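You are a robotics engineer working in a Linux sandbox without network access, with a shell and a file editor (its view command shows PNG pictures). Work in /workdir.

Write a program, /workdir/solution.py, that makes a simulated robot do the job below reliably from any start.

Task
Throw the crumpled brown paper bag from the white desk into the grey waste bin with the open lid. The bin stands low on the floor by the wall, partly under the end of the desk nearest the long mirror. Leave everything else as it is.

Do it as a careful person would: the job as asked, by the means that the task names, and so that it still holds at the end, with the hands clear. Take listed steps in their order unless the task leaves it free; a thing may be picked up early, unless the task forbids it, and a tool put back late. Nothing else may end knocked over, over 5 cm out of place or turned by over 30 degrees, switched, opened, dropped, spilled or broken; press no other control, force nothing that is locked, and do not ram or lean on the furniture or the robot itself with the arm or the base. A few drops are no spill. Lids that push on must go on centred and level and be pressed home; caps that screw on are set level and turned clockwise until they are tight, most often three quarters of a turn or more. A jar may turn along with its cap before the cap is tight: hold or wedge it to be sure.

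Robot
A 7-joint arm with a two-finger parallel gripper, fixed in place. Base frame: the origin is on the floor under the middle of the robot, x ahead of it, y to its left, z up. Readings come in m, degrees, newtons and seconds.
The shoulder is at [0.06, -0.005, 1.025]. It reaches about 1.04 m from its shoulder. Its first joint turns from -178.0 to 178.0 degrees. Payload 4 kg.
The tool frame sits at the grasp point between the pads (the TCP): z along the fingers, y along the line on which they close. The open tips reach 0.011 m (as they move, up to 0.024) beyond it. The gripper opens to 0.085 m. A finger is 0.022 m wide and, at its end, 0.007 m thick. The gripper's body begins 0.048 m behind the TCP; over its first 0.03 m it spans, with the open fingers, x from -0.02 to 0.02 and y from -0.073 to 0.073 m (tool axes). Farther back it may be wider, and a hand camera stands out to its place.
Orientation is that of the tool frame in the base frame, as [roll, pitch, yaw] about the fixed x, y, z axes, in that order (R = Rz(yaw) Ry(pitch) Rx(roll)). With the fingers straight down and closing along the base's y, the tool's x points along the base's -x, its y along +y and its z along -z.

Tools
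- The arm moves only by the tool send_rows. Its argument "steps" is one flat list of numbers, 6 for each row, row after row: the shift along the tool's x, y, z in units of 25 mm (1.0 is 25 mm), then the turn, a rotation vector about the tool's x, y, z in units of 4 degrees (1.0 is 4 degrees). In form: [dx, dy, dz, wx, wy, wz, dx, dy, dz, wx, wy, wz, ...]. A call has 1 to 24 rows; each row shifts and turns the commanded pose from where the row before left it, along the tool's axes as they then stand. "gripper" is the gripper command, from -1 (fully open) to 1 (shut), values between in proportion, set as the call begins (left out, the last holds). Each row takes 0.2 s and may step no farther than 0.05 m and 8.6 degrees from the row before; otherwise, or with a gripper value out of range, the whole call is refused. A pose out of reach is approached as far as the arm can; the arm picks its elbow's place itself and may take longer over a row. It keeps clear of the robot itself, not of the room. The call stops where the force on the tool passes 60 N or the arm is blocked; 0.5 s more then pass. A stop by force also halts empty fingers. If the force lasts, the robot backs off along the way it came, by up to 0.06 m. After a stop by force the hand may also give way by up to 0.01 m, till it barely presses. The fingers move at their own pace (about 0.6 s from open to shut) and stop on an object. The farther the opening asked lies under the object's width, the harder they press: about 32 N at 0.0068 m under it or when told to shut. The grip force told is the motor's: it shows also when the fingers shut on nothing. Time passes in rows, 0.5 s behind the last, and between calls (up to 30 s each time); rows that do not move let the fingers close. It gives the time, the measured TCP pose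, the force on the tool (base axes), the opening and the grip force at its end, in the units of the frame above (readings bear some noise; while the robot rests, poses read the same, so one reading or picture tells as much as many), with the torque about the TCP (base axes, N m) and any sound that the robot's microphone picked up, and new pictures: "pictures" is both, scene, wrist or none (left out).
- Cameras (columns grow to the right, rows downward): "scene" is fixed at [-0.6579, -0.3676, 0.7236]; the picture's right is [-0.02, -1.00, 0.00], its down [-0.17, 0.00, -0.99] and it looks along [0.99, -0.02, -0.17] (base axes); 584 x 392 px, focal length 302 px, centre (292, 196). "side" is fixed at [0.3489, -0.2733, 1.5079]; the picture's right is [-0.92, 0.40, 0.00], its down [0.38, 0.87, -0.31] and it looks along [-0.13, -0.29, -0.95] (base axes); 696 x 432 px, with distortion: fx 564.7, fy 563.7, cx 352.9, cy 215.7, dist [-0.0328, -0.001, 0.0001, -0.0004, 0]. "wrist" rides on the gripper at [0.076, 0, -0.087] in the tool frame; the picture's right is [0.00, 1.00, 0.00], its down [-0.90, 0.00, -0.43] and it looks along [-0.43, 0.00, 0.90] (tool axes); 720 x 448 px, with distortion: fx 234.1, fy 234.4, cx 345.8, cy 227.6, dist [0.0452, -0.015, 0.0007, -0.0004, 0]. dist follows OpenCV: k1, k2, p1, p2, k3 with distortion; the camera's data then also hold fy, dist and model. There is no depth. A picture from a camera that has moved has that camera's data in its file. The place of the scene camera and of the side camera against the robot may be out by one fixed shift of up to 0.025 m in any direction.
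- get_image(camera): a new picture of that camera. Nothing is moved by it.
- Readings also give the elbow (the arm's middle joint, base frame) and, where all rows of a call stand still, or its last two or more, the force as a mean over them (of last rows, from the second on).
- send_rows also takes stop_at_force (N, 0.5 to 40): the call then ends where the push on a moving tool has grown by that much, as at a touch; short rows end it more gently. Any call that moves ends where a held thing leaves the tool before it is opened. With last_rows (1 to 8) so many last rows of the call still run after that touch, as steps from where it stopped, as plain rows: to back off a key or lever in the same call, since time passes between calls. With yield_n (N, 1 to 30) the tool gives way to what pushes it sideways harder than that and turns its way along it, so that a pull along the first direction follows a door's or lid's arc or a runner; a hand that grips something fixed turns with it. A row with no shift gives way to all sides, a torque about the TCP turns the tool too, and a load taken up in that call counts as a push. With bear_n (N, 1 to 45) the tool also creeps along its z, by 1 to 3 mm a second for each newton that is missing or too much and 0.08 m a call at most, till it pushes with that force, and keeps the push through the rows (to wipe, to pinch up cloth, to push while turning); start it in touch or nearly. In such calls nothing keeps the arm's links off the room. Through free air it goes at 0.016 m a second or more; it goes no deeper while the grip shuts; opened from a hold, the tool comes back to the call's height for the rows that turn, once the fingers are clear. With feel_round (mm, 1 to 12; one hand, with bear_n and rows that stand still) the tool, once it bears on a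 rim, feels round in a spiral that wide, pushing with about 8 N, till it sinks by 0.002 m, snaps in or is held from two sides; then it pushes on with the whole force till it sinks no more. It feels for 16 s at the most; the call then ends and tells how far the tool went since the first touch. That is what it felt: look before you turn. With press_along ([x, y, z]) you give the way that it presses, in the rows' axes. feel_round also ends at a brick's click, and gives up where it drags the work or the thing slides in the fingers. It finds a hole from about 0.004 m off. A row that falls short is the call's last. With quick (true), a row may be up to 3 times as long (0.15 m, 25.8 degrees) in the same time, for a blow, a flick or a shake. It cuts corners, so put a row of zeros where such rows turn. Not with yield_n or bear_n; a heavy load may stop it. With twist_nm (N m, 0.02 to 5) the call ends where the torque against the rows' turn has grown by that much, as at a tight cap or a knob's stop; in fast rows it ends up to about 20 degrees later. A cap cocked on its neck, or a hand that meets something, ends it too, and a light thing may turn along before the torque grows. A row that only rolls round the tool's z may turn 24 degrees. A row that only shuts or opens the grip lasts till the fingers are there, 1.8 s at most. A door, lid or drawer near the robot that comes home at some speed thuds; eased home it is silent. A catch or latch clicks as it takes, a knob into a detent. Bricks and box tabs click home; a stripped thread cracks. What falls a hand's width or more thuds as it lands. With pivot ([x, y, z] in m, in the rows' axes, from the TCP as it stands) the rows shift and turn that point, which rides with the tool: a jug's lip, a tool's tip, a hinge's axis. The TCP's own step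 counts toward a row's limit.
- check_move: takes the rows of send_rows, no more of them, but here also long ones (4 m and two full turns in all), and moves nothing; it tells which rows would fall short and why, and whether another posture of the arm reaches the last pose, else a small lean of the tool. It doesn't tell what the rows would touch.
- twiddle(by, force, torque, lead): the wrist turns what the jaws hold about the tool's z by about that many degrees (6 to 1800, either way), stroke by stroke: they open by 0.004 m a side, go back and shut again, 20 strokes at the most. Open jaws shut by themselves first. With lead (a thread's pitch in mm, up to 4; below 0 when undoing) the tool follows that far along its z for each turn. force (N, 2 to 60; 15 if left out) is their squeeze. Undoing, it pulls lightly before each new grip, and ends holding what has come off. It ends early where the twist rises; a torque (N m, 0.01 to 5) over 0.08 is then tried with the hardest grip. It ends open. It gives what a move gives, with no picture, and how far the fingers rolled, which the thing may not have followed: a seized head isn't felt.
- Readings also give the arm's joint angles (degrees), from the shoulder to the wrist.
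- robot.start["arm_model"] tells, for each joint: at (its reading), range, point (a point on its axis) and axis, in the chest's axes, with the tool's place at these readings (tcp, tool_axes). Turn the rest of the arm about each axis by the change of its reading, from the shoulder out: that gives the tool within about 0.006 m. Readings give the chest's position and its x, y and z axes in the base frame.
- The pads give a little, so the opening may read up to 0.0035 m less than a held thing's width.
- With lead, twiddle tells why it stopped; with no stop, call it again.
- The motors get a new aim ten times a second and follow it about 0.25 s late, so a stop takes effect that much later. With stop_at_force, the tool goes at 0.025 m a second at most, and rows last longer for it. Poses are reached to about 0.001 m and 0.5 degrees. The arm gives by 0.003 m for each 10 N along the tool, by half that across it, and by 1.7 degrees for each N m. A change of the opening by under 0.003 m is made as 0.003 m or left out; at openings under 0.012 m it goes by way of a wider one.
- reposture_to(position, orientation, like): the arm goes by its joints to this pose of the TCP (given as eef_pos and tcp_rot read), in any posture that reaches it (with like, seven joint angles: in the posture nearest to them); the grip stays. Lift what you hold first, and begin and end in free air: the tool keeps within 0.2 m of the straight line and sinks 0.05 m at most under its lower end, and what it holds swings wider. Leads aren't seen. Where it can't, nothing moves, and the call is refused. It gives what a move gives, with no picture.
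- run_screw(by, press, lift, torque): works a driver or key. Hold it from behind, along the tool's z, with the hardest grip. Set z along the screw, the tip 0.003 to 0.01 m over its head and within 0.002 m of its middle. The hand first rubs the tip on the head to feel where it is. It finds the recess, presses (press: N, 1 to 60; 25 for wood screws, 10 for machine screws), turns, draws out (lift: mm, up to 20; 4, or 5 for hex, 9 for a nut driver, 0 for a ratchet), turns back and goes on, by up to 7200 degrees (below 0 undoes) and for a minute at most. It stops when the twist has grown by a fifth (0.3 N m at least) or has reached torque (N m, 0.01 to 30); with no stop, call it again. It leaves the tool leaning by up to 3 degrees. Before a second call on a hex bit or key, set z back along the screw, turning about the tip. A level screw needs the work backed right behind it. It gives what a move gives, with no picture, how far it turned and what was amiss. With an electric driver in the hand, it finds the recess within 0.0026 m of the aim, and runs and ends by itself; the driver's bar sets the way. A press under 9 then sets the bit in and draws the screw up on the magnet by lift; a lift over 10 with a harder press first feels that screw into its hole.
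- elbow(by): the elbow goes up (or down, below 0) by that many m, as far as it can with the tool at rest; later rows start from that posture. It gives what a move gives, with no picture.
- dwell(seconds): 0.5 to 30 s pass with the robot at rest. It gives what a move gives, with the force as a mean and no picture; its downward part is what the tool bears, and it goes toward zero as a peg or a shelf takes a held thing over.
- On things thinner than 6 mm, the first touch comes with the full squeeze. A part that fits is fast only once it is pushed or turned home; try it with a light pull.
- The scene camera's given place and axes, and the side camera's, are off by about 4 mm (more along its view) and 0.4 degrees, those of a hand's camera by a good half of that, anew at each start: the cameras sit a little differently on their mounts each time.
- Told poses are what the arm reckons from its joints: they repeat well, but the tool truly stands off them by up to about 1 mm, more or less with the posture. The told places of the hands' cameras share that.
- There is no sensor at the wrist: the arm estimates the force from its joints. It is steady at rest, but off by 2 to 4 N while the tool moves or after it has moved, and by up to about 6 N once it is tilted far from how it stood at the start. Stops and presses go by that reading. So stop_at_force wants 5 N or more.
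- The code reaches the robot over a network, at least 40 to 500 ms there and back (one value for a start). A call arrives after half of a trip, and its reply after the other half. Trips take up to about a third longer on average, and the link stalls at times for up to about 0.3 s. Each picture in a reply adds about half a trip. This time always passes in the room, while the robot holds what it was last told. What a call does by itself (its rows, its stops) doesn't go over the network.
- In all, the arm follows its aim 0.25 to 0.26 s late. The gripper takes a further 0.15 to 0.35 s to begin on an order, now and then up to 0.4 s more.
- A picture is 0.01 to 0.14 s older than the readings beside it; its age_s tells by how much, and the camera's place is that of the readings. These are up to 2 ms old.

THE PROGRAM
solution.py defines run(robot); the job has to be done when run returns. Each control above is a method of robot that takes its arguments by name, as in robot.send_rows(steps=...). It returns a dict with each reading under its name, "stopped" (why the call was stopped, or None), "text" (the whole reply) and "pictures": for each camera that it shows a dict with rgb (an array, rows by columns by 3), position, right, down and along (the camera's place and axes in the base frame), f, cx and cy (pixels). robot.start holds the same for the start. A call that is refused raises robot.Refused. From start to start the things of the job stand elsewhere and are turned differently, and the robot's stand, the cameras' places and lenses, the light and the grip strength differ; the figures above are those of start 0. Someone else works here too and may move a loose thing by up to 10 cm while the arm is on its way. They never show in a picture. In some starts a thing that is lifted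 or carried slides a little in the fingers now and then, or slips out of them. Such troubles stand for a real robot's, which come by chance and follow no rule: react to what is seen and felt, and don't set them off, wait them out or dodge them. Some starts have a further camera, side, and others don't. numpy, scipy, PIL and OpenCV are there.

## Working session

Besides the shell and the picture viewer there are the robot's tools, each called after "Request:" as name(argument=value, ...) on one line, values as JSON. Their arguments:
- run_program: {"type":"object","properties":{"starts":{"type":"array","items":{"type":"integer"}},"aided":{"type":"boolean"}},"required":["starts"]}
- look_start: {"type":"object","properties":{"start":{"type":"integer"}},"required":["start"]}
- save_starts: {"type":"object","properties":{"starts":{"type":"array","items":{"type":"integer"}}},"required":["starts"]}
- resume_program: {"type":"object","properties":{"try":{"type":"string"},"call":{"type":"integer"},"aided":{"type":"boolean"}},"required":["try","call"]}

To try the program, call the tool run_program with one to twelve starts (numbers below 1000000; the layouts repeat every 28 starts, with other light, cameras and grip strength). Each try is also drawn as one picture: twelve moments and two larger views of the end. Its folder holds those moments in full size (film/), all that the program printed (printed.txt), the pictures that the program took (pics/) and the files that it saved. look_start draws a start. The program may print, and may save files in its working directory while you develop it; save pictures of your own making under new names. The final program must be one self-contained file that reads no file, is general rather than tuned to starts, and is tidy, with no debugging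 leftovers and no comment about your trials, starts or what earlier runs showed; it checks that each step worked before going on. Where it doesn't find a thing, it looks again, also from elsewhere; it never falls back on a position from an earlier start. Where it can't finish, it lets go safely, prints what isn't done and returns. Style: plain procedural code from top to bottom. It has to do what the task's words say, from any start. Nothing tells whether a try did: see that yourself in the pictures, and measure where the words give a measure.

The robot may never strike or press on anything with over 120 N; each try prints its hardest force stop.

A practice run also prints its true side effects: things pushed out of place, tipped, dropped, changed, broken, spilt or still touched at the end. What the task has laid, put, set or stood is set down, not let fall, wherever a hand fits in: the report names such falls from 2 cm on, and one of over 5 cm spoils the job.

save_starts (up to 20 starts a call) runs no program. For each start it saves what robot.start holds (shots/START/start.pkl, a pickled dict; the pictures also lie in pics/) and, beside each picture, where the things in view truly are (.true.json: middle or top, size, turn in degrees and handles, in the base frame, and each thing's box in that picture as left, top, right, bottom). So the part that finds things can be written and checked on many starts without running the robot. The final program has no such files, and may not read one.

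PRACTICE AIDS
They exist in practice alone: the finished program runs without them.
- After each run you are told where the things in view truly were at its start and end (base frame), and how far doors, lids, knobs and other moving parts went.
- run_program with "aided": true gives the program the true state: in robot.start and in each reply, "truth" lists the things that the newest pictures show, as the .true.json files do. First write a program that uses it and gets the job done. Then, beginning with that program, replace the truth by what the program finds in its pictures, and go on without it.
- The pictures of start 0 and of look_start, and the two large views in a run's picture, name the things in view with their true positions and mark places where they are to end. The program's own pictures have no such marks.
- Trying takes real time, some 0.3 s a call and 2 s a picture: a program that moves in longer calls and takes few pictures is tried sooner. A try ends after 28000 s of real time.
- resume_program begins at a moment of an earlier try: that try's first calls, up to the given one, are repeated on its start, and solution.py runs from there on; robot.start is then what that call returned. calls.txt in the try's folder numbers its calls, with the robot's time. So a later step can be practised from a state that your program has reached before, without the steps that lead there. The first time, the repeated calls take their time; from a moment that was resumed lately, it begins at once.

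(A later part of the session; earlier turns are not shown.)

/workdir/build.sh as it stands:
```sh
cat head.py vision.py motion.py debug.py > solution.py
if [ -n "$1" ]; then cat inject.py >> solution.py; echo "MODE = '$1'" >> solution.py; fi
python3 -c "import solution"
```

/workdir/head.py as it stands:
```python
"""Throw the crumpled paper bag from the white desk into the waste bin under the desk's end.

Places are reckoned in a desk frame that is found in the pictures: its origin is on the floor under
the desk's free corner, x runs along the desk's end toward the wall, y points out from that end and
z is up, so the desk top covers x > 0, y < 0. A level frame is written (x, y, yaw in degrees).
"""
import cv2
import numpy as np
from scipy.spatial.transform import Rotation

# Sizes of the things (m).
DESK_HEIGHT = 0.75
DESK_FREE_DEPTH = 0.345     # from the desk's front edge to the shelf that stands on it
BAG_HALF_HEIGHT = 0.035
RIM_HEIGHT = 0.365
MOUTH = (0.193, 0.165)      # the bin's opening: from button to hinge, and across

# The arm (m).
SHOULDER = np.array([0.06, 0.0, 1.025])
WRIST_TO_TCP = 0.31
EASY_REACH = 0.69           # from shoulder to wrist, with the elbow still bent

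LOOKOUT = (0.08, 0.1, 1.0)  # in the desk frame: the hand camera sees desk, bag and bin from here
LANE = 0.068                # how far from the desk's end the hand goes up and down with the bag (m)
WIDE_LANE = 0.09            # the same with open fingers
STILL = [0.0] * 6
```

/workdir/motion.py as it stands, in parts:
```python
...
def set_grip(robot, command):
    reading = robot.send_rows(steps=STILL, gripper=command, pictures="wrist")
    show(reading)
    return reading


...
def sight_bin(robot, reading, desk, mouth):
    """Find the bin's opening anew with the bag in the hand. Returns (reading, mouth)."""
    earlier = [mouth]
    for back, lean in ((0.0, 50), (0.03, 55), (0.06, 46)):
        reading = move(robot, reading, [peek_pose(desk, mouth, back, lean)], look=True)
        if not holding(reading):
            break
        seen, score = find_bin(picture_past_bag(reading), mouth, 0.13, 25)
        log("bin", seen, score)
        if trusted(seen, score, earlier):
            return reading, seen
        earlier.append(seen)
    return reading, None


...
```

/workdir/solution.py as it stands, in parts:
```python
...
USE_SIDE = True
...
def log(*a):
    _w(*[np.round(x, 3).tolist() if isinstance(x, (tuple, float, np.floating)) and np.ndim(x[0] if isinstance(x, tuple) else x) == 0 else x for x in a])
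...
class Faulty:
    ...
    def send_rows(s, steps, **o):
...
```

```bash
cd /workdir && sed -i 's/((0.0, 50), (0.03, 55), (0.06, 46))/((0.0, 51), (0.03, 55), (0.06, 54))/' motion.py && cat > final.sh <<'E'
cat head.py vision.py motion.py | grep -vE '^\s*(log|show)\(' | sed 's/ and USE_SIDE//' > solution.py
python3 - <<'P'
s=open('solution.py').read()
s=s.replace('''    reading = robot.send_rows(steps=STILL, gripper=command, pictures="wrist")
    return reading
''','''    return robot.send_rows(steps=STILL, gripper=command, pictures="wrist")
''')
open('solution.py','w').write(s)
P
python3 -c "import solution"
E
sh final.sh; python3 -m pyflakes solution.py 2>&1 | head; grep -nE "log\(|show\(|open\(|USE_SIDE|truth|pickle" solution.py; wc solution.py; awk 'length>120' solution.py; sed -n '/-- moving/,$p' solution.py
```

```text
python3.13: No module named pyflakes
166:    light = np.log(view.mean(axis=2) + 8)
210:    light = cv2.GaussianBlur(np.log(view.mean(axis=2) + 8), (0, 0), 0.7)
  596  3550 27672 solution.py
# ---------------------------------------------------------------- moving

def with_picture(robot, reading):
    if "wrist" in reading.get("pictures", {}):
        return reading
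    return {**reading, "pictures": robot.get_image(camera="wrist")["pictures"]}


def move(robot, reading, poses, look=False, step=0.035, **options):
    """Go in straight lines through the poses (place, axes). With look, the reading has a wrist picture."""
    place, axes = tool_pose(reading)
    rows = []
    for next_place, next_axes in poses:
        shift = next_place - place
        turn = Rotation.from_matrix(axes.T @ next_axes).as_rotvec()
        count = max(1, int(np.ceil(max(np.linalg.norm(shift) / step, np.degrees(np.linalg.norm(turn)) / 6))))
        for k in range(count):
            now = axes @ Rotation.from_rotvec(turn * k / count).as_matrix()
            rows.append([*(now.T @ shift / count / 0.025), *(np.degrees(turn) / count / 4)])
        place, axes = next_place, next_axes
    if look:
        rows.append(STILL)
    while rows:
        batch, rows = rows[:24], rows[24:]
        if look and not rows:
            options["pictures"] = "wrist"
        reading = robot.send_rows(steps=[float(value) for row in batch for value in row], **options)
        if reading["stopped"]:
            break
    return with_picture(robot, reading) if look else reading


def arrived(reading, pose, tolerance=0.015):
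    return np.linalg.norm(tool_pose(reading)[0] - pose[0]) < tolerance


def set_grip(robot, command):
    return robot.send_rows(steps=STILL, gripper=command, pictures="wrist")


def holding(reading):
    return 0.004 < reading["opening"] < 0.06 and reading["gripper_force"] > 5


def below_desk(reading):
    return reading["eef_pos"][2] < DESK_HEIGHT


# ---------------------------------------------------------------- poses

def lean_bearing(desk, place):
    """Leaning toward the shoulder keeps the arm in one upright plane, between the desk and the wall."""
    return desk[2] + np.clip(wrap(bearing(place, SHOULDER) - desk[2], 360), 100, 140)


def desk_pose(desk, place, lean, yaw=0.0):
    place = to_base(desk, place)
    return place, tool_axes(desk[2] + yaw, lean, lean_bearing(desk, place))


def bin_pose(desk, mouth, place, yaw=0.0):
    """A pose at the bin; with no yaw, a held bag lies along the opening."""
    place = to_base(mouth, place)
    return place, tool_axes(mouth[2] + yaw, 30.0, lean_bearing(desk, place))


def lane_pose(desk, mouth, z, out=LANE):
    """A pose over the part of the bin that is clear of the desk."""
    x, y, _ = to_frame(desk, to_base(mouth, [-0.025, 0.0, 0.0]))
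    return desk_pose(desk, [x, max(y, out), z], 30.0, mouth[2] - desk[2])


def peek_pose(desk, mouth, back, lean):
    """Just past the desk's end and leaning far sideways, the camera sees the bin past a held bag."""
    x = np.clip(to_frame(desk, [mouth[0], mouth[1], 0.0])[0] - back, 0.06, 0.2 - back)
    place = to_base(desk, [x, LANE, DESK_HEIGHT + 0.1])
    toward = lean_bearing(desk, place)
    return place, tool_axes(toward - 100, lean, toward)


def grasp_pose(bag, back=0.0):
    """Jaws across the bag's waist, leaning just enough to be within easy reach; back draws the hand away."""
    middle = np.array([bag[0], bag[1], DESK_HEIGHT + BAG_HALF_HEIGHT - 0.003])
    outward = bearing(SHOULDER, bag)
    yaw = outward + max(80 + wrap(bag[2] - outward - 80, 180), 12)      # within the last joint's range
    for lean in np.arange(0, 45):
        axes = tool_axes(yaw, lean, outward + 180)
        if np.linalg.norm(middle - WRIST_TO_TCP * axes[:, 2] - SHOULDER) < EASY_REACH:
            break
    middle[2] += max(0.0, 0.05 * np.sin(np.radians(lean)) - 0.015)
    return middle - back * axes[:, 2], axes


def way_up(reading, desk):
    """Poses that bring the hand out from under the desk, or up from its top, into free air."""
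    place, axes = tool_pose(reading)
    x, y, z = to_frame(desk, place)
    if not below_desk(reading):
        return [(to_base(desk, [x, y, max(z, DESK_HEIGHT + 0.12)]), axes)]
    out = max(y, LANE if holding(reading) else WIDE_LANE)
    stops = [(x, y, max(z, RIM_HEIGHT + 0.1)), (x - 0.02, out, max(z, RIM_HEIGHT + 0.24)),
             (min(x - 0.03, 0.15), out, DESK_HEIGHT + 0.12)]
    return [(to_base(desk, stop), axes) for stop in stops]


# ---------------------------------------------------------------- the steps of the job

def face_desk(robot, reading, desk):
    """Draw the hand in and face the desk's end with the elbow on top, where it is clear of the wall."""
    facing = bearing(SHOULDER, to_base(desk, LOOKOUT))
    place = about_z(facing) @ [0.34, 0.0, 1.0] + SHOULDER * [1, 1, 0]
    axes = tool_axes(desk[2])
    angles = Rotation.from_matrix(axes).as_euler("xyz", degrees=True)
    posture = [facing, 10.0, 0.0, 105.0, 0.0, 65.0, float(wrap(desk[2] - facing - 180, 360))]
    for _ in range(2):
        try:
            reading = robot.reposture_to(position=place.tolist(), orientation=angles.tolist(), like=posture)
            break
        except robot.Refused:
            reading = move(robot, reading, [(place, axes)])
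    return with_picture(robot, reading)


def locate_desk(robot):
    """Find the desk's end in two views, then measure it from the lookout. Returns (reading, desk)."""
    reading = robot.start
    place, axes = tool_pose(reading)
    inward = np.append((SHOULDER - place)[:2], 0.0)
    drawn_in = place + 0.05 * inward / np.linalg.norm(inward) + [0.0, 0.0, 0.05]
    for glance in (None, (0, 0, 0), (-20, 0, 0), (0, -20, 0), (20, 0, 0), (0, 15, 0)):
        if glance is not None:
            turn = Rotation.from_euler("xyz", glance, degrees=True).as_matrix()
            reading = move(robot, reading, [(drawn_in, turn @ axes)], look=True)
        guess, score = spot_desk(wrist_picture(reading))
        if score < 1.0 and "side" in reading["pictures"]:
            guess, score = max((guess, score), spot_desk(reading["pictures"]["side"]), key=lambda found: found[1])
        if score < 0.75:
            continue
        reading = face_desk(robot, reading, guess)
        desk, score = spot_desk(wrist_picture(reading))
        if apart(desk, guess) > 0.1 or abs(wrap(desk[2] - guess[2], 360)) > 15:
            continue
        reading = move(robot, reading, [desk_pose(desk, LOOKOUT, 10)], look=True)
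        desk, score = find_desk(wrist_picture(reading), desk)
        if score > 0.5:
            return reading, desk
    return reading, None


def return_to_lookout(robot, reading, desk):
    """Go back to the lookout. The elbow drifts toward the wall as the hand turns to and fro, so set it right."""
    lookout = desk_pose(desk, LOOKOUT, 10)
    reading = move(robot, reading, way_up(reading, desk) + [lookout], look=True)
    if abs(reading["joint angles"][2]) > 8:
        reading = move(robot, face_desk(robot, reading, desk), [lookout], look=True)
    return reading


def trusted(mouth, score, earlier):
    """A clear sighting of the bin's opening counts, and so does a faint one that agrees with an earlier one."""
    return score > 0.45 or (score > 0.25 and any(apart(mouth, other) < 0.025 for other in earlier))


def locate_bin(robot, reading, desk):
    """Find the bin's opening with the empty hand, from ever lower beside the desk. Returns (reading, mouth)."""
    guess = (*to_base(desk, [0.15, 0.03, 0.0])[:2], desk[2])
    earlier = []
    for place in (None, [0.1, 0.13, 0.87], [0.03, 0.15, 0.7]):
        if place is not None:
            reading = move(robot, reading, [desk_pose(desk, place, 15)], look=True)
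        mouth, score = find_bin(wrist_picture(reading), guess, 0.25, 35)
        if trusted(mouth, score, earlier):
            return reading, mouth
        earlier.append(mouth)
    return reading, None


def locate_bag(robot, reading, desk):
    """Find the bag on the desk, if need be from several places over it. Returns (reading, bag)."""
    for place in (None, [0.12, -0.02, 1.0], [0.18, -0.12, 0.96]):
        if place is not None:
            reading = move(robot, reading, way_up(reading, desk) + [desk_pose(desk, place, 20)], look=True)
        bag = None if below_desk(reading) else find_bag(wrist_picture(reading), desk)
        if bag is not None:
            break
    return reading, bag


def pick_bag(robot, reading, desk, bag):
    """Close in on the bag until it is seen right under the jaws, pinch it and lift it. Returns (reading, bag)."""
    reading = move(robot, reading, way_up(reading, desk) + [grasp_pose(bag, 0.14)], look=True)
    for attempt in range(5):
        seen = find_bag(wrist_picture(reading), desk)
        if seen is None:
            return reading, bag
        settled, bag = attempt > 0 and apart(seen, bag) < 0.012, seen
        if settled:
            break
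        reading = move(robot, reading, [grasp_pose(bag, 0.09)], look=True)
    else:
        return reading, bag
    reading = move(robot, reading, [grasp_pose(bag, 0.06)])
    reading = move(robot, reading, [grasp_pose(bag)], step=0.005, stop_at_force=20, look=True)
    seen = find_bag(wrist_picture(reading), desk)
    if seen is not None and apart(seen, bag) < 0.045 and arrived(reading, grasp_pose(bag), 0.025):
        reading = set_grip(robot, 1)
    if holding(reading):
        reading = move(robot, reading, [grasp_pose(bag, 0.07)], step=0.02)
    return reading, bag


def sight_bin(robot, reading, desk, mouth):
    """Find the bin's opening anew with the bag in the hand. Returns (reading, mouth)."""
    earlier = [mouth]
    for back, lean in ((0.0, 51), (0.03, 55), (0.06, 54)):
        reading = move(robot, reading, [peek_pose(desk, mouth, back, lean)], look=True)
        if not holding(reading):
            break
        seen, score = find_bin(picture_past_bag(reading), mouth, 0.13, 25)
        if trusted(seen, score, earlier):
            return reading, seen
        earlier.append(seen)
    return reading, None


def carry_to_bin(robot, reading, desk, mouth):
    """Bring the bag down into the bin's opening. Returns (reading, mouth, whether the bag is held there)."""
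    for attempt in range(2):
        reading, seen = sight_bin(robot, reading, desk, mouth)
        if seen is None:
            break
        confirmed, mouth = attempt > 0 and apart(seen, mouth) < 0.015, seen
        over = bin_pose(desk, mouth, [-0.02, 0.015, RIM_HEIGHT + 0.12])
        lane = [lane_pose(desk, mouth, DESK_HEIGHT + 0.07), lane_pose(desk, mouth, DESK_HEIGHT - 0.07)]
        reading = move(robot, reading, lane + [over], look=True)
        if holding(reading) and arrived(reading, over):
            seen, score = find_bin(picture_past_bag(reading), mouth, 0.0, 5)
            if confirmed or apart(seen, mouth) < 0.025:
                goal = bin_pose(desk, mouth, [-0.005, 0.005, RIM_HEIGHT + 0.04])
                reading = move(robot, reading, [goal], step=0.01, stop_at_force=12)
                if holding(reading) and arrived(reading, goal, 0.03):
                    return reading, mouth, True
        if not holding(reading):
            break
        reading = move(robot, reading, way_up(reading, desk))
    return reading, mouth, False


def put_back(robot, reading, desk, bag):
    """Bring a held bag down onto the desk, near where it was taken and well in from the edges."""
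    x, y, _ = to_frame(desk, [bag[0], bag[1], 0.0])
    spot = (*to_base(desk, [np.clip(x, 0.1, 0.2), min(y, -0.12), 0.0])[:2], bag[2])
    reading = move(robot, reading, way_up(reading, desk) + [grasp_pose(spot, 0.06)])
    return move(robot, reading, [grasp_pose(spot)], step=0.005, stop_at_force=10)


def look_into_bin(robot, reading, desk, mouth):
    """Look down through the opening with the open hand. Returns (reading, whether the bag lies inside)."""
    heights = [z for z in (DESK_HEIGHT + 0.15, DESK_HEIGHT - 0.12) if z < reading["eef_pos"][2]]
    poses = [lane_pose(desk, mouth, z, WIDE_LANE) for z in heights]
    for place, yaw in (([0.01, 0.01, RIM_HEIGHT + 0.11], 10.0), ([0.0, -0.01, RIM_HEIGHT + 0.13], 25.0)):
        reading = move(robot, reading, poses + [bin_pose(desk, mouth, place, yaw)], look=True)
        poses = []
        if reading["opening"] < 0.06:
            reading = set_grip(robot, -1)
        if 0.003 < paper_in_bin(reading, mouth) < 0.03:     # a bag stuck in the opening would look larger
            return reading, True
    return reading, False


def run(robot):
    reading, desk = locate_desk(robot)
    if desk is None:
        print("Not done: the desk's end was not found, so the bag was not touched.")
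        return

    for attempt in range(5):
        if attempt > 0:
            reading = return_to_lookout(robot, reading, desk)
        reading, mouth = locate_bin(robot, reading, desk)
        if mouth is None:
            outcome = "Not done: the bin was not found, so the bag was not thrown into it."
            break

        reading, bag = locate_bag(robot, reading, desk)
        if bag is not None:
            reading, bag = pick_bag(robot, reading, desk, bag)
            there = False
            if holding(reading):
                reading, mouth, there = carry_to_bin(robot, reading, desk, mouth)
            if holding(reading) and not there:
                reading = put_back(robot, reading, desk, bag)
            if there or not below_desk(reading):
                reading = set_grip(robot, -1)

        if bag is None or below_desk(reading):
            reading, inside = look_into_bin(robot, reading, desk, mouth)
            if inside:
                outcome = "Done: the bag lies in the bin."
                break
            if bag is None and attempt > 0:
                outcome = "Not done: the bag is to be seen neither on the desk nor in the bin."
                break
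    else:
        outcome = "Not done: the bag could not be brought into the bin."

    move(robot, reading, way_up(reading, desk))
    print(outcome)
```

```bash
cd /workdir && sed -i 's/            seen, score = find_bin(picture_past_bag(reading), mouth, 0.0, 5)/            seen, _ = find_bin(picture_past_bag(reading), mouth, 0.0, 5)/' motion.py && python3 - <<'E'
s=open('/workdir/motion.py').read()
s=s.replace('''mouth, 0.0, 5)
            log("bin", seen, score)''','''mouth, 0.0, 5)
            log("bin", seen, _)''')
open('/workdir/motion.py','w').write(s)
E
sh final.sh && cp solution.py final_v1.py && md5sum solution.py
```

```text
c74d35e65b2646984124b9beea73409b  solution.py
```

Request:
run_program(starts=[400,401,402,403,404,405,406,407,408,409,410,411])

```text
start 400: the program ran to its end; ended at 42 s after 15 calls; force stops 0; side effects: none; picture: runs/014_start400/film.png
truly, at the start (base frame, m): crumpled paper bag middle [0.783, -0.078, 0.783]
truly, at the end (base frame, m): crumpled paper bag middle [0.731, 0.031, 0.048]; grey waste bin top [0.678, 0.041, 0.009], turned -45.0 degrees; black ballpoint pen middle [0.895, 0.161, 0.968], turned -45.0 degrees; green game counter middle [0.913, 0.095, 0.95], turned -83.0 degrees; red game counter middle [0.924, 0.095, 0.914], turned -44.0 degrees; pink game counter middle [0.92, 0.101, 0.938], turned -37.0 degrees; orange pencil middle [0.887, 0.176, 0.995], turned -45.0 degrees; pink game counter middle [0.924, 0.107, 0.924], turned -38.0 degrees; yellow game counter middle [0.924, 0.09, 0.93], turned -43.0 degrees; orange game counter middle [0.928, 0.109, 0.907], turned -45.0 degrees; blue ballpoint pen middle [0.907, 0.152, 0.974], turned -45.0 degrees; yellow game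 counter middle [0.925, 0.114, 0.946], turned -37.0 degrees; purple game counter middle [0.929, 0.085, 0.943], turned -32.0 degrees; pen cup middle [0.914, 0.175, 0.954], turned -45.0 degrees; green game counter middle [0.931, 0.117, 0.934], turned -38.0 degrees; yellow game counter middle [0.937, 0.086, 0.919], turned -44.0 degrees
truly, parts that move: bin lid turns from 0 (shut) to 92 (open) degrees: 92 at the start, 92 to 92 on the way, 92 at the end; bin button slides from 0 (shut) to 5 (open) mm: -0 at the start, -0 to -0 on the way, -0 at the end
Done: the bag lies in the bin.

start 401: the program ran to its end; ended at 44 s after 15 calls; force stops 0; side effects: none; picture: runs/014_start401/film.png
truly, at the start (base frame, m): crumpled paper bag middle [0.348, -0.659, 0.783]; grey waste bin top [0.427, -0.501, 0.009], turned -90.0 degrees
truly, at the end (base frame, m): crumpled paper bag middle [0.403, -0.499, 0.039]; grey waste bin top [0.427, -0.501, 0.009], turned -90.0 degrees; black ballpoint pen middle [0.597, -0.57, 0.968], turned -90.0 degrees; orange pencil middle [0.602, -0.553, 0.995], turned -90.0 degrees; red game counter middle [0.57, -0.636, 0.914], turned -89.0 degrees; pink game counter middle [0.579, -0.627, 0.924], turned -83.0 degrees; blue ballpoint pen middle [0.598, -0.584, 0.974], turned -90.0 degrees; orange game counter middle [0.583, -0.629, 0.907], turned -90.0 degrees; yellow game counter middle [0.567, -0.64, 0.93], turned -88.0 degrees; pen cup middle [0.62, -0.573, 0.954], turned -90.0 degrees; yellow highlighter middle [0.621, -0.557, 0.979], turned -90.0 degrees; purple game counter middle [0.567, -0.647, 0.943], turned -77.0 degrees; yellow game counter middle [0.573, -0.652, 0.919], turned -89.0 degrees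; clear plastic cup middle [0.583, -0.641, 0.95], turned -90.0 degrees; black ballpoint pen middle [0.586, -0.638, 0.788], turned -91.0 degrees; purple game counter middle [0.583, -0.654, 0.907], turned -89.0 degrees
truly, parts that move: lower pink drawer slides from 0 (shut) to 90 (open) mm: 0 at the start, 0 to 0 on the way, 0 at the end; bin lid turns from 0 (shut) to 92 (open) degrees: 92 at the start, 92 to 92 on the way, 92 at the end; bin button slides from 0 (shut) to 5 (open) mm: -0 at the start, -0 to -0 on the way, -0 at the end
Done: the bag lies in the bin.

start 402: the program ran to its end; ended at 39 s after 15 calls; force stops 0; side effects: none; picture: runs/014_start402/film.png
truly, at the start (base frame, m): crumpled paper bag middle [0.298, -0.659, 0.783]; grey waste bin top [0.337, -0.501, 0.009], turned -90.0 degrees; orange pencil middle [0.552, -0.553, 0.995], turned -90.0 degrees; black ballpoint pen middle [0.547, -0.57, 0.968], turned -90.0 degrees; blue ballpoint pen middle [0.548, -0.584, 0.974], turned -90.0 degrees; green game counter middle [0.512, -0.628, 0.95], turned -128.0 degrees; yellow highlighter middle [0.571, -0.557, 0.979], turned -90.0 degrees; pink game counter middle [0.522, -0.629, 0.938], turned -82.0 degrees; pen cup middle [0.57, -0.573, 0.954], turned -90.0 degrees; yellow game counter middle [0.517, -0.64, 0.93], turned -88.0 degrees; pink game counter middle [0.529, -0.627, 0.924], turned -83.0 degrees; yellow game counter middle [0.534, -0.623, 0.946], turned -82.0 degrees; red game counter middle [0.52, -0.636, 0.914], turned -89.0 degrees; purple game counter middle [0.517, -0.647, 0.943], turned -77.0 degrees; black ballpoint pen middle [0.564, -0.597, 0.979], turned -90.0 degrees; clear plastic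 cup middle [0.533, -0.641, 0.95], turned -90.0 degrees
truly, at the end (base frame, m): crumpled paper bag middle [0.364, -0.504, 0.039]; black ballpoint pen middle [0.547, -0.57, 0.968], turned -90.0 degrees; green game counter middle [0.512, -0.628, 0.95], turned -128.0 degrees; orange pencil middle [0.552, -0.553, 0.995], turned -90.0 degrees; red game counter middle [0.52, -0.636, 0.914], turned -89.0 degrees; pink game counter middle [0.522, -0.629, 0.938], turned -82.0 degrees; pink game counter middle [0.529, -0.627, 0.924], turned -83.0 degrees; blue ballpoint pen middle [0.548, -0.584, 0.974], turned -90.0 degrees; orange game counter middle [0.533, -0.629, 0.907], turned -90.0 degrees; yellow game counter middle [0.517, -0.64, 0.93], turned -88.0 degrees; pen cup middle [0.57, -0.573, 0.954], turned -90.0 degrees; yellow game counter middle [0.534, -0.623, 0.946], turned -82.0 degrees; yellow highlighter middle [0.571, -0.557, 0.979], turned -90.0 degrees; purple game counter middle [0.517, -0.647, 0.943], turned -77.0 degrees; yellow game counter middle [0.523, -0.652, 0.919], turned -89.0 degrees; clear plastic cup middle [0.533, -0.641, 0.95], turned -90.0 degrees
truly, parts that move: bin lid turns from 0 (shut) to 92 (open) degrees: 92 at the start, 92 to 92 on the way, 92 at the end; bin button slides from 0 (shut) to 5 (open) mm: -0 at the start, -0 to -0 on the way, -0 at the end
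Done: the bag lies in the bin.

start 403: the program ran to its end; ended at 43 s after 15 calls; force stops 0; side effects: none; picture: runs/014_start403/film.png
truly, at the start (base frame, m): crumpled paper bag middle [0.298, -0.659, 0.783]; grey waste bin top [0.406, -0.501, 0.009], turned -90.0 degrees; orange pencil middle [0.552, -0.553, 0.995], turned -90.0 degrees
truly, at the end (base frame, m): crumpled paper bag middle [0.434, -0.47, 0.039]; grey waste bin top [0.406, -0.501, 0.009], turned -90.0 degrees; black ballpoint pen middle [0.547, -0.57, 0.968], turned -90.0 degrees; green game counter middle [0.512, -0.628, 0.95], turned -128.0 degrees; orange pencil middle [0.552, -0.553, 0.995], turned -90.0 degrees; red game counter middle [0.52, -0.636, 0.914], turned -89.0 degrees; pink game counter middle [0.522, -0.629, 0.938], turned -82.0 degrees; pink game counter middle [0.529, -0.627, 0.924], turned -83.0 degrees; blue ballpoint pen middle [0.548, -0.584, 0.974], turned -90.0 degrees; orange game counter middle [0.533, -0.629, 0.907], turned -90.0 degrees; yellow game counter middle [0.517, -0.64, 0.93], turned -88.0 degrees; pen cup middle [0.57, -0.573, 0.954], turned -90.0 degrees; yellow game counter middle [0.534, -0.623, 0.946], turned -82.0 degrees; yellow highlighter middle [0.57, -0.557, 0.979], turned -90.0 degrees; purple game counter middle [0.516, -0.647, 0.943], turned -77.0 degrees; yellow game counter middle [0.522, -0.652, 0.919], turned -89.0 degrees
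truly, parts that move: bin lid turns from 0 (shut) to 92 (open) degrees: 92 at the start, 92 to 92 on the way, 92 at the end; bin button slides from 0 (shut) to 5 (open) mm: -0 at the start, -0 to -0 on the way, -0 at the end
Done: the bag lies in the bin.

start 404: the program ran to its end; ended at 42 s after 15 calls; force stops 0; side effects: none; picture: runs/014_start404/film.png
truly, at the start (base frame, m): crumpled paper bag middle [0.398, -0.659, 0.783]; grey waste bin top [0.511, -0.501, 0.009], turned -90.0 degrees; orange pencil middle [0.652, -0.553, 0.995], turned -90.0 degrees; black ballpoint pen middle [0.647, -0.57, 0.968], turned -90.0 degrees; blue ballpoint pen middle [0.648, -0.584, 0.974], turned -90.0 degrees; yellow highlighter middle [0.67, -0.557, 0.979], turned -90.0 degrees; green game counter middle [0.612, -0.628, 0.95], turned -128.0 degrees; pen cup middle [0.67, -0.573, 0.954], turned -90.0 degrees; pink game counter middle [0.622, -0.629, 0.938], turned -82.0 degrees; yellow game counter middle [0.634, -0.623, 0.946], turned -82.0 degrees; pink game counter middle [0.629, -0.627, 0.924], turned -83.0 degrees; black ballpoint pen middle [0.664, -0.597, 0.979], turned -90.0 degrees; red game counter middle [0.62, -0.636, 0.914], turned -89.0 degrees; purple game counter middle [0.616, -0.647, 0.943], turned -77.0 degrees; orange game counter middle [0.633, -0.629, 0.907], turned -90.0 degrees; clear plastic cup middle [0.633, -0.642, 0.95], turned -90.0 degrees
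truly, at the end (base frame, m): crumpled paper bag middle [0.498, -0.523, 0.045]; grey waste bin top [0.511, -0.501, 0.009], turned -90.0 degrees; black ballpoint pen middle [0.647, -0.57, 0.968], turned -90.0 degrees; green game counter middle [0.612, -0.628, 0.95], turned -128.0 degrees; orange pencil middle [0.652, -0.553, 0.995], turned -90.0 degrees; red game counter middle [0.62, -0.636, 0.914], turned -89.0 degrees; pink game counter middle [0.622, -0.629, 0.938], turned -82.0 degrees; pink game counter middle [0.629, -0.627, 0.924], turned -83.0 degrees; blue ballpoint pen middle [0.648, -0.584, 0.974], turned -90.0 degrees; orange game counter middle [0.633, -0.629, 0.907], turned -90.0 degrees; yellow game counter middle [0.617, -0.64, 0.93], turned -88.0 degrees; pen cup middle [0.67, -0.573, 0.954], turned -90.0 degrees; yellow game counter middle [0.634, -0.623, 0.946], turned -82.0 degrees; yellow highlighter middle [0.67, -0.557, 0.979], turned -90.0 degrees; purple game counter middle [0.616, -0.647, 0.943], turned -77.0 degrees; yellow game counter middle [0.622, -0.652, 0.919], turned -89.0 degrees
truly, parts that move: bin lid turns from 0 (shut) to 92 (open) degrees: 92 at the start, 92 to 92 on the way, 92 at the end; bin button slides from 0 (shut) to 5 (open) mm: -0 at the start, -0 to -0 on the way, -0 at the end
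Done: the bag lies in the bin.

start 405: the program ran to its end; ended at 48 s after 15 calls; force stops 0; side effects: none; picture: runs/014_start405/film.png
truly, at the start (base frame, m): crumpled paper bag middle [0.398, -0.659, 0.783]; grey waste bin top [0.509, -0.501, 0.009], turned -90.0 degrees; orange pencil middle [0.652, -0.553, 0.995], turned -90.0 degrees
truly, at the end (base frame, m): crumpled paper bag middle [0.535, -0.537, 0.043]; grey waste bin top [0.509, -0.501, 0.009], turned -90.0 degrees; black ballpoint pen middle [0.647, -0.57, 0.968], turned -90.0 degrees; orange pencil middle [0.652, -0.553, 0.995], turned -90.0 degrees; red game counter middle [0.62, -0.636, 0.914], turned -89.0 degrees; blue ballpoint pen middle [0.648, -0.584, 0.974], turned -90.0 degrees; orange game counter middle [0.633, -0.629, 0.907], turned -90.0 degrees; yellow game counter middle [0.617, -0.64, 0.93], turned -88.0 degrees; pen cup middle [0.67, -0.573, 0.954], turned -90.0 degrees; yellow highlighter middle [0.67, -0.557, 0.979], turned -90.0 degrees; purple game counter middle [0.616, -0.647, 0.943], turned -77.0 degrees; yellow game counter middle [0.622, -0.652, 0.919], turned -89.0 degrees; clear plastic cup middle [0.633, -0.642, 0.95], turned -90.0 degrees; black ballpoint pen middle [0.636, -0.638, 0.788], turned -91.0 degrees; purple game counter middle [0.633, -0.655, 0.907], turned -89.0 degrees; black ballpoint pen middle [0.664, -0.597, 0.979], turned -90.0 degrees
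truly, parts that move: lower pink drawer slides from 0 (shut) to 90 (open) mm: 0 at the start, 0 to 0 on the way, 0 at the end; bin lid turns from 0 (shut) to 92 (open) degrees: 92 at the start, 92 to 92 on the way, 92 at the end; bin button slides from 0 (shut) to 5 (open) mm: -0 at the start, -0 to -0 on the way, -0 at the end
Done: the bag lies in the bin.

start 406: the program ran to its end; ended at 46 s after 15 calls; force stops 0; side effects: none; picture: runs/014_start406/film.png
truly, at the start (base frame, m): crumpled paper bag middle [0.348, -0.659, 0.783]; grey waste bin top [0.467, -0.501, 0.009], turned -90.0 degrees
truly, at the end (base frame, m): crumpled paper bag middle [0.49, -0.477, 0.042]; grey waste bin top [0.467, -0.501, 0.009], turned -90.0 degrees; black ballpoint pen middle [0.597, -0.57, 0.968], turned -90.0 degrees; green game counter middle [0.562, -0.628, 0.95], turned -128.0 degrees; orange pencil middle [0.602, -0.553, 0.995], turned -90.0 degrees; red game counter middle [0.57, -0.636, 0.914], turned -89.0 degrees; pink game counter middle [0.572, -0.629, 0.938], turned -82.0 degrees; pink game counter middle [0.579, -0.627, 0.924], turned -83.0 degrees; blue ballpoint pen middle [0.598, -0.584, 0.974], turned -90.0 degrees; orange game counter middle [0.583, -0.629, 0.907], turned -90.0 degrees; yellow game counter middle [0.567, -0.64, 0.93], turned -88.0 degrees; pen cup middle [0.62, -0.573, 0.954], turned -90.0 degrees; yellow game counter middle [0.584, -0.623, 0.946], turned -82.0 degrees; yellow highlighter middle [0.621, -0.557, 0.979], turned -90.0 degrees; green game counter middle [0.59, -0.626, 0.934], turned -83.0 degrees; purple game counter middle [0.567, -0.647, 0.943], turned -77.0 degrees
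truly, parts that move: bin lid turns from 0 (shut) to 92 (open) degrees: 92 at the start, 92 to 92 on the way, 92 at the end; bin button slides from 0 (shut) to 5 (open) mm: -0 at the start, -0 to -0 on the way, -0 at the end
Done: the bag lies in the bin.

start 407: the program ran to its end; ended at 40 s after 15 calls; force stops 0; side effects: none; picture: runs/014_start407/film.png
truly, at the start (base frame, m): crumpled paper bag middle [0.348, -0.659, 0.783]; grey waste bin top [0.364, -0.501, 0.009], turned -90.0 degrees; orange pencil middle [0.602, -0.553, 0.995], turned -90.0 degrees; black ballpoint pen middle [0.597, -0.57, 0.968], turned -90.0 degrees; yellow highlighter middle [0.62, -0.557, 0.979], turned -90.0 degrees; blue ballpoint pen middle [0.598, -0.584, 0.974], turned -90.0 degrees; pen cup middle [0.62, -0.573, 0.954], turned -90.0 degrees; green game counter middle [0.562, -0.628, 0.95], turned -128.0 degrees; black ballpoint pen middle [0.614, -0.597, 0.979], turned -90.0 degrees; yellow game counter middle [0.567, -0.64, 0.93], turned -88.0 degrees; purple game counter middle [0.566, -0.647, 0.943], turned -77.0 degrees; clear plastic cup middle [0.583, -0.642, 0.95], turned -90.0 degrees; yellow pencil middle [0.645, -0.579, 0.986], turned -90.0 degrees; yellow game counter middle [0.572, -0.652, 0.919], turned -89.0 degrees; green glue bottle middle [0.67, -0.552, 0.968], turned -90.0 degrees; pink game counter middle [0.58, -0.658, 0.932], turned -82.0 degrees
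truly, at the end (base frame, m): crumpled paper bag middle [0.4, -0.497, 0.074]; grey waste bin top [0.364, -0.501, 0.009], turned -90.0 degrees; black ballpoint pen middle [0.597, -0.57, 0.968], turned -90.0 degrees; green game counter middle [0.562, -0.628, 0.95], turned -128.0 degrees; orange pencil middle [0.602, -0.553, 0.995], turned -90.0 degrees; red game counter middle [0.57, -0.636, 0.914], turned -89.0 degrees; yellow game counter middle [0.567, -0.64, 0.93], turned -88.0 degrees; orange game counter middle [0.583, -0.629, 0.907], turned -90.0 degrees; blue ballpoint pen middle [0.598, -0.584, 0.974], turned -90.0 degrees; pen cup middle [0.62, -0.573, 0.954], turned -90.0 degrees; purple game counter middle [0.566, -0.647, 0.943], turned -77.0 degrees; yellow highlighter middle [0.62, -0.557, 0.979], turned -90.0 degrees; yellow game counter middle [0.572, -0.652, 0.919], turned -89.0 degrees; clear plastic cup middle [0.583, -0.642, 0.95], turned -90.0 degrees; black ballpoint pen middle [0.586, -0.638, 0.788], turned -91.0 degrees; purple game counter middle [0.583, -0.654, 0.907], turned -89.0 degrees
truly, parts that move: lower pink drawer slides from 0 (shut) to 90 (open) mm: 0 at the start, 0 to 0 on the way, 0 at the end; bin lid turns from 0 (shut) to 92 (open) degrees: 92 at the start, 92 to 92 on the way, 92 at the end; bin button slides from 0 (shut) to 5 (open) mm: -0 at the start, -0 to -0 on the way, -0 at the end
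Done: the bag lies in the bin.

start 408: the program ran to its end; ended at 40 s after 15 calls; force stops 0; side effects: none; picture: runs/014_start408/film.png
truly, at the start (base frame, m): crumpled paper bag middle [0.398, -0.609, 0.783]; grey waste bin top [0.402, -0.451, 0.009], turned -90.0 degrees; black ballpoint pen middle [0.647, -0.52, 0.968], turned -90.0 degrees; orange pencil middle [0.652, -0.503, 0.995], turned -90.0 degrees; blue ballpoint pen middle [0.648, -0.534, 0.974], turned -90.0 degrees; clear plastic cup middle [0.633, -0.591, 0.95], turned -90.0 degrees; yellow highlighter middle [0.671, -0.507, 0.979], turned -90.0 degrees; black ballpoint pen middle [0.664, -0.547, 0.979], turned -90.0 degrees; pen cup middle [0.67, -0.523, 0.954], turned -90.0 degrees
truly, at the end (base frame, m): crumpled paper bag middle [0.359, -0.465, 0.052]; grey waste bin top [0.402, -0.451, 0.009], turned -90.0 degrees; black ballpoint pen middle [0.647, -0.52, 0.968], turned -90.0 degrees; orange pencil middle [0.652, -0.503, 0.995], turned -90.0 degrees; blue ballpoint pen middle [0.648, -0.534, 0.974], turned -90.0 degrees; pen cup middle [0.67, -0.523, 0.954], turned -90.0 degrees; yellow highlighter middle [0.671, -0.507, 0.979], turned -90.0 degrees; clear plastic cup middle [0.633, -0.591, 0.95], turned -90.0 degrees; black ballpoint pen middle [0.664, -0.547, 0.979], turned -90.0 degrees; white ballpoint pen middle [0.682, -0.545, 0.978], turned -90.0 degrees; yellow pencil middle [0.695, -0.529, 0.986], turned -90.0 degrees; blue card case middle [0.644, -0.645, 0.905], turned -90.0 degrees; blue card case middle [0.646, -0.645, 0.916], turned -88.0 degrees; blue pencil tray middle [0.672, -0.607, 0.778], turned -88.0 degrees; brown pencil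 middle [0.684, -0.605, 0.791], turned -87.0 degrees; dark red pencil tin middle [0.694, -0.605, 0.771], turned -89.0 degrees
truly, parts that move: lower pink drawer slides from 0 (shut) to 90 (open) mm: 0 at the start, 0 to 0 on the way, 0 at the end; upper pink drawer slides from 0 (shut) to 90 (open) mm: 0 at the start, 0 to 0 on the way, 0 at the end; bin lid turns from 0 (shut) to 92 (open) degrees: 92 at the start, 92 to 92 on the way, 92 at the end; bin button slides from 0 (shut) to 5 (open) mm: -0 at the start, -0 to -0 on the way, -0 at the end
Done: the bag lies in the bin.

start 409: the program ran to its end; ended at 42 s after 15 calls; force stops 0; side effects: none; picture: runs/014_start409/film.png
truly, at the start (base frame, m): crumpled paper bag middle [0.298, -0.659, 0.783]; grey waste bin top [0.365, -0.501, 0.009], turned -90.0 degrees; black ballpoint pen middle [0.547, -0.57, 0.968], turned -90.0 degrees; orange pencil middle [0.552, -0.553, 0.995], turned -90.0 degrees; blue ballpoint pen middle [0.548, -0.584, 0.974], turned -90.0 degrees; red game counter middle [0.52, -0.636, 0.914], turned -89.0 degrees; pink game counter middle [0.529, -0.627, 0.924], turned -83.0 degrees; orange game counter middle [0.533, -0.629, 0.907], turned -90.0 degrees; yellow game counter middle [0.522, -0.652, 0.919], turned -89.0 degrees; yellow highlighter middle [0.57, -0.557, 0.979], turned -90.0 degrees; clear plastic cup middle [0.533, -0.642, 0.95], turned -90.0 degrees; pen cup middle [0.57, -0.573, 0.954], turned -90.0 degrees; orange game counter middle [0.543, -0.632, 0.918], turned -87.0 degrees; black ballpoint pen middle [0.564, -0.597, 0.979], turned -90.0 degrees; purple game counter middle [0.533, -0.654, 0.907], turned -89.0 degrees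; pink game counter middle [0.548, -0.653, 0.952], turned -88.0 degrees
truly, at the end (base frame, m): crumpled paper bag middle [0.356, -0.478, 0.042]; grey waste bin top [0.365, -0.501, 0.009], turned -90.0 degrees; black ballpoint pen middle [0.547, -0.57, 0.968], turned -90.0 degrees; green game counter middle [0.512, -0.628, 0.95], turned -128.0 degrees; orange pencil middle [0.552, -0.553, 0.995], turned -90.0 degrees; red game counter middle [0.52, -0.636, 0.914], turned -89.0 degrees; blue ballpoint pen middle [0.548, -0.584, 0.974], turned -90.0 degrees; orange game counter middle [0.533, -0.629, 0.907], turned -90.0 degrees; yellow game counter middle [0.517, -0.64, 0.93], turned -88.0 degrees; pen cup middle [0.57, -0.573, 0.954], turned -90.0 degrees; yellow highlighter middle [0.57, -0.557, 0.979], turned -90.0 degrees; purple game counter middle [0.516, -0.647, 0.943], turned -77.0 degrees; yellow game counter middle [0.522, -0.652, 0.919], turned -89.0 degrees; orange game counter middle [0.543, -0.632, 0.918], turned -87.0 degrees; clear plastic cup middle [0.533, -0.642, 0.95], turned -90.0 degrees; purple game counter middle [0.533, -0.654, 0.907], turned -89.0 degrees
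truly, parts that move: lower pink drawer slides from 0 (shut) to 90 (open) mm: 0 at the start, 0 to 0 on the way, 0 at the end; upper pink drawer slides from 0 (shut) to 90 (open) mm: 0 at the start, 0 to 0 on the way, 0 at the end; bin lid turns from 0 (shut) to 92 (open) degrees: 92 at the start, 92 to 92 on the way, 92 at the end; bin button slides from 0 (shut) to 5 (open) mm: -0 at the start, -0 to -0 on the way, -0 at the end
Done: the bag lies in the bin.

start 410: the program ran to its end; ended at 44 s after 15 calls; force stops 0; side effects: none; picture: runs/014_start410/film.png
truly, at the start (base frame, m): crumpled paper bag middle [0.348, -0.659, 0.783]; grey waste bin top [0.459, -0.501, 0.009], turned -90.0 degrees; green game counter middle [0.562, -0.628, 0.95], turned -128.0 degrees; pink game counter middle [0.572, -0.629, 0.938], turned -82.0 degrees; yellow game counter middle [0.567, -0.64, 0.93], turned -88.0 degrees; purple game counter middle [0.566, -0.647, 0.943], turned -77.0 degrees; red game counter middle [0.57, -0.636, 0.914], turned -89.0 degrees; black ballpoint pen middle [0.597, -0.57, 0.968], turned -90.0 degrees; orange pencil middle [0.602, -0.553, 0.995], turned -90.0 degrees; pink game counter middle [0.579, -0.627, 0.924], turned -83.0 degrees; yellow game counter middle [0.584, -0.623, 0.946], turned -82.0 degrees; blue ballpoint pen middle [0.598, -0.584, 0.974], turned -90.0 degrees; orange game counter middle [0.583, -0.629, 0.907], turned -90.0 degrees; clear plastic cup middle [0.583, -0.642, 0.95], turned -90.0 degrees; pink game counter middle [0.58, -0.658, 0.932], turned -82.0 degrees; pink game counter middle [0.582, -0.66, 0.949], turned -82.0 degrees
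truly, at the end (base frame, m): crumpled paper bag middle [0.436, -0.537, 0.046]; grey waste bin top [0.459, -0.501, 0.009], turned -90.0 degrees; black ballpoint pen middle [0.597, -0.57, 0.968], turned -90.0 degrees; green game counter middle [0.562, -0.628, 0.95], turned -128.0 degrees; orange pencil middle [0.602, -0.553, 0.995], turned -90.0 degrees; red game counter middle [0.57, -0.636, 0.914], turned -89.0 degrees; pink game counter middle [0.572, -0.629, 0.938], turned -82.0 degrees; pink game counter middle [0.579, -0.627, 0.924], turned -83.0 degrees; blue ballpoint pen middle [0.598, -0.584, 0.974], turned -90.0 degrees; orange game counter middle [0.583, -0.629, 0.907], turned -90.0 degrees; yellow game counter middle [0.567, -0.64, 0.93], turned -88.0 degrees; pen cup middle [0.62, -0.573, 0.954], turned -90.0 degrees; yellow game counter middle [0.584, -0.623, 0.946], turned -82.0 degrees; yellow highlighter middle [0.62, -0.557, 0.979], turned -90.0 degrees; purple game counter middle [0.566, -0.647, 0.943], turned -77.0 degrees; orange game counter middle [0.593, -0.632, 0.918], turned -87.0 degrees
truly, parts that move: bin lid turns from 0 (shut) to 92 (open) degrees: 92 at the start, 92 to 92 on the way, 92 at the end; bin button slides from 0 (shut) to 5 (open) mm: -0 at the start, -0 to -0 on the way, -0 at the end
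Done: the bag lies in the bin.

start 411: the program ran to its end; ended at 41 s after 15 calls; force stops 0; side effects: none; picture: runs/014_start411/film.png
truly, at the start (base frame, m): crumpled paper bag middle [0.398, -0.659, 0.783]; grey waste bin top [0.446, -0.501, 0.009], turned -90.0 degrees
truly, at the end (base frame, m): crumpled paper bag middle [0.466, -0.536, 0.043]; grey waste bin top [0.446, -0.501, 0.009], turned -90.0 degrees; black ballpoint pen middle [0.647, -0.57, 0.968], turned -90.0 degrees; green game counter middle [0.612, -0.628, 0.95], turned -128.0 degrees; orange pencil middle [0.652, -0.553, 0.995], turned -90.0 degrees; red game counter middle [0.62, -0.636, 0.914], turned -89.0 degrees; pink game counter middle [0.622, -0.629, 0.938], turned -82.0 degrees; pink game counter middle [0.629, -0.627, 0.924], turned -83.0 degrees; blue ballpoint pen middle [0.648, -0.584, 0.974], turned -90.0 degrees; orange game counter middle [0.633, -0.629, 0.907], turned -90.0 degrees; yellow game counter middle [0.617, -0.64, 0.93], turned -88.0 degrees; pen cup middle [0.67, -0.573, 0.954], turned -90.0 degrees; yellow highlighter middle [0.67, -0.557, 0.979], turned -90.0 degrees; green game counter middle [0.64, -0.626, 0.934], turned -83.0 degrees; purple game counter middle [0.616, -0.647, 0.943], turned -77.0 degrees; yellow game counter middle [0.622, -0.652, 0.919], turned -89.0 degrees
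truly, parts that move: bin lid turns from 0 (shut) to 92 (open) degrees: 92 at the start, 92 to 92 on the way, 92 at the end; bin button slides from 0 (shut) to 5 (open) mm: -0 at the start, -0 to -0 on the way, -0 at the end
Done: the bag lies in the bin.
```

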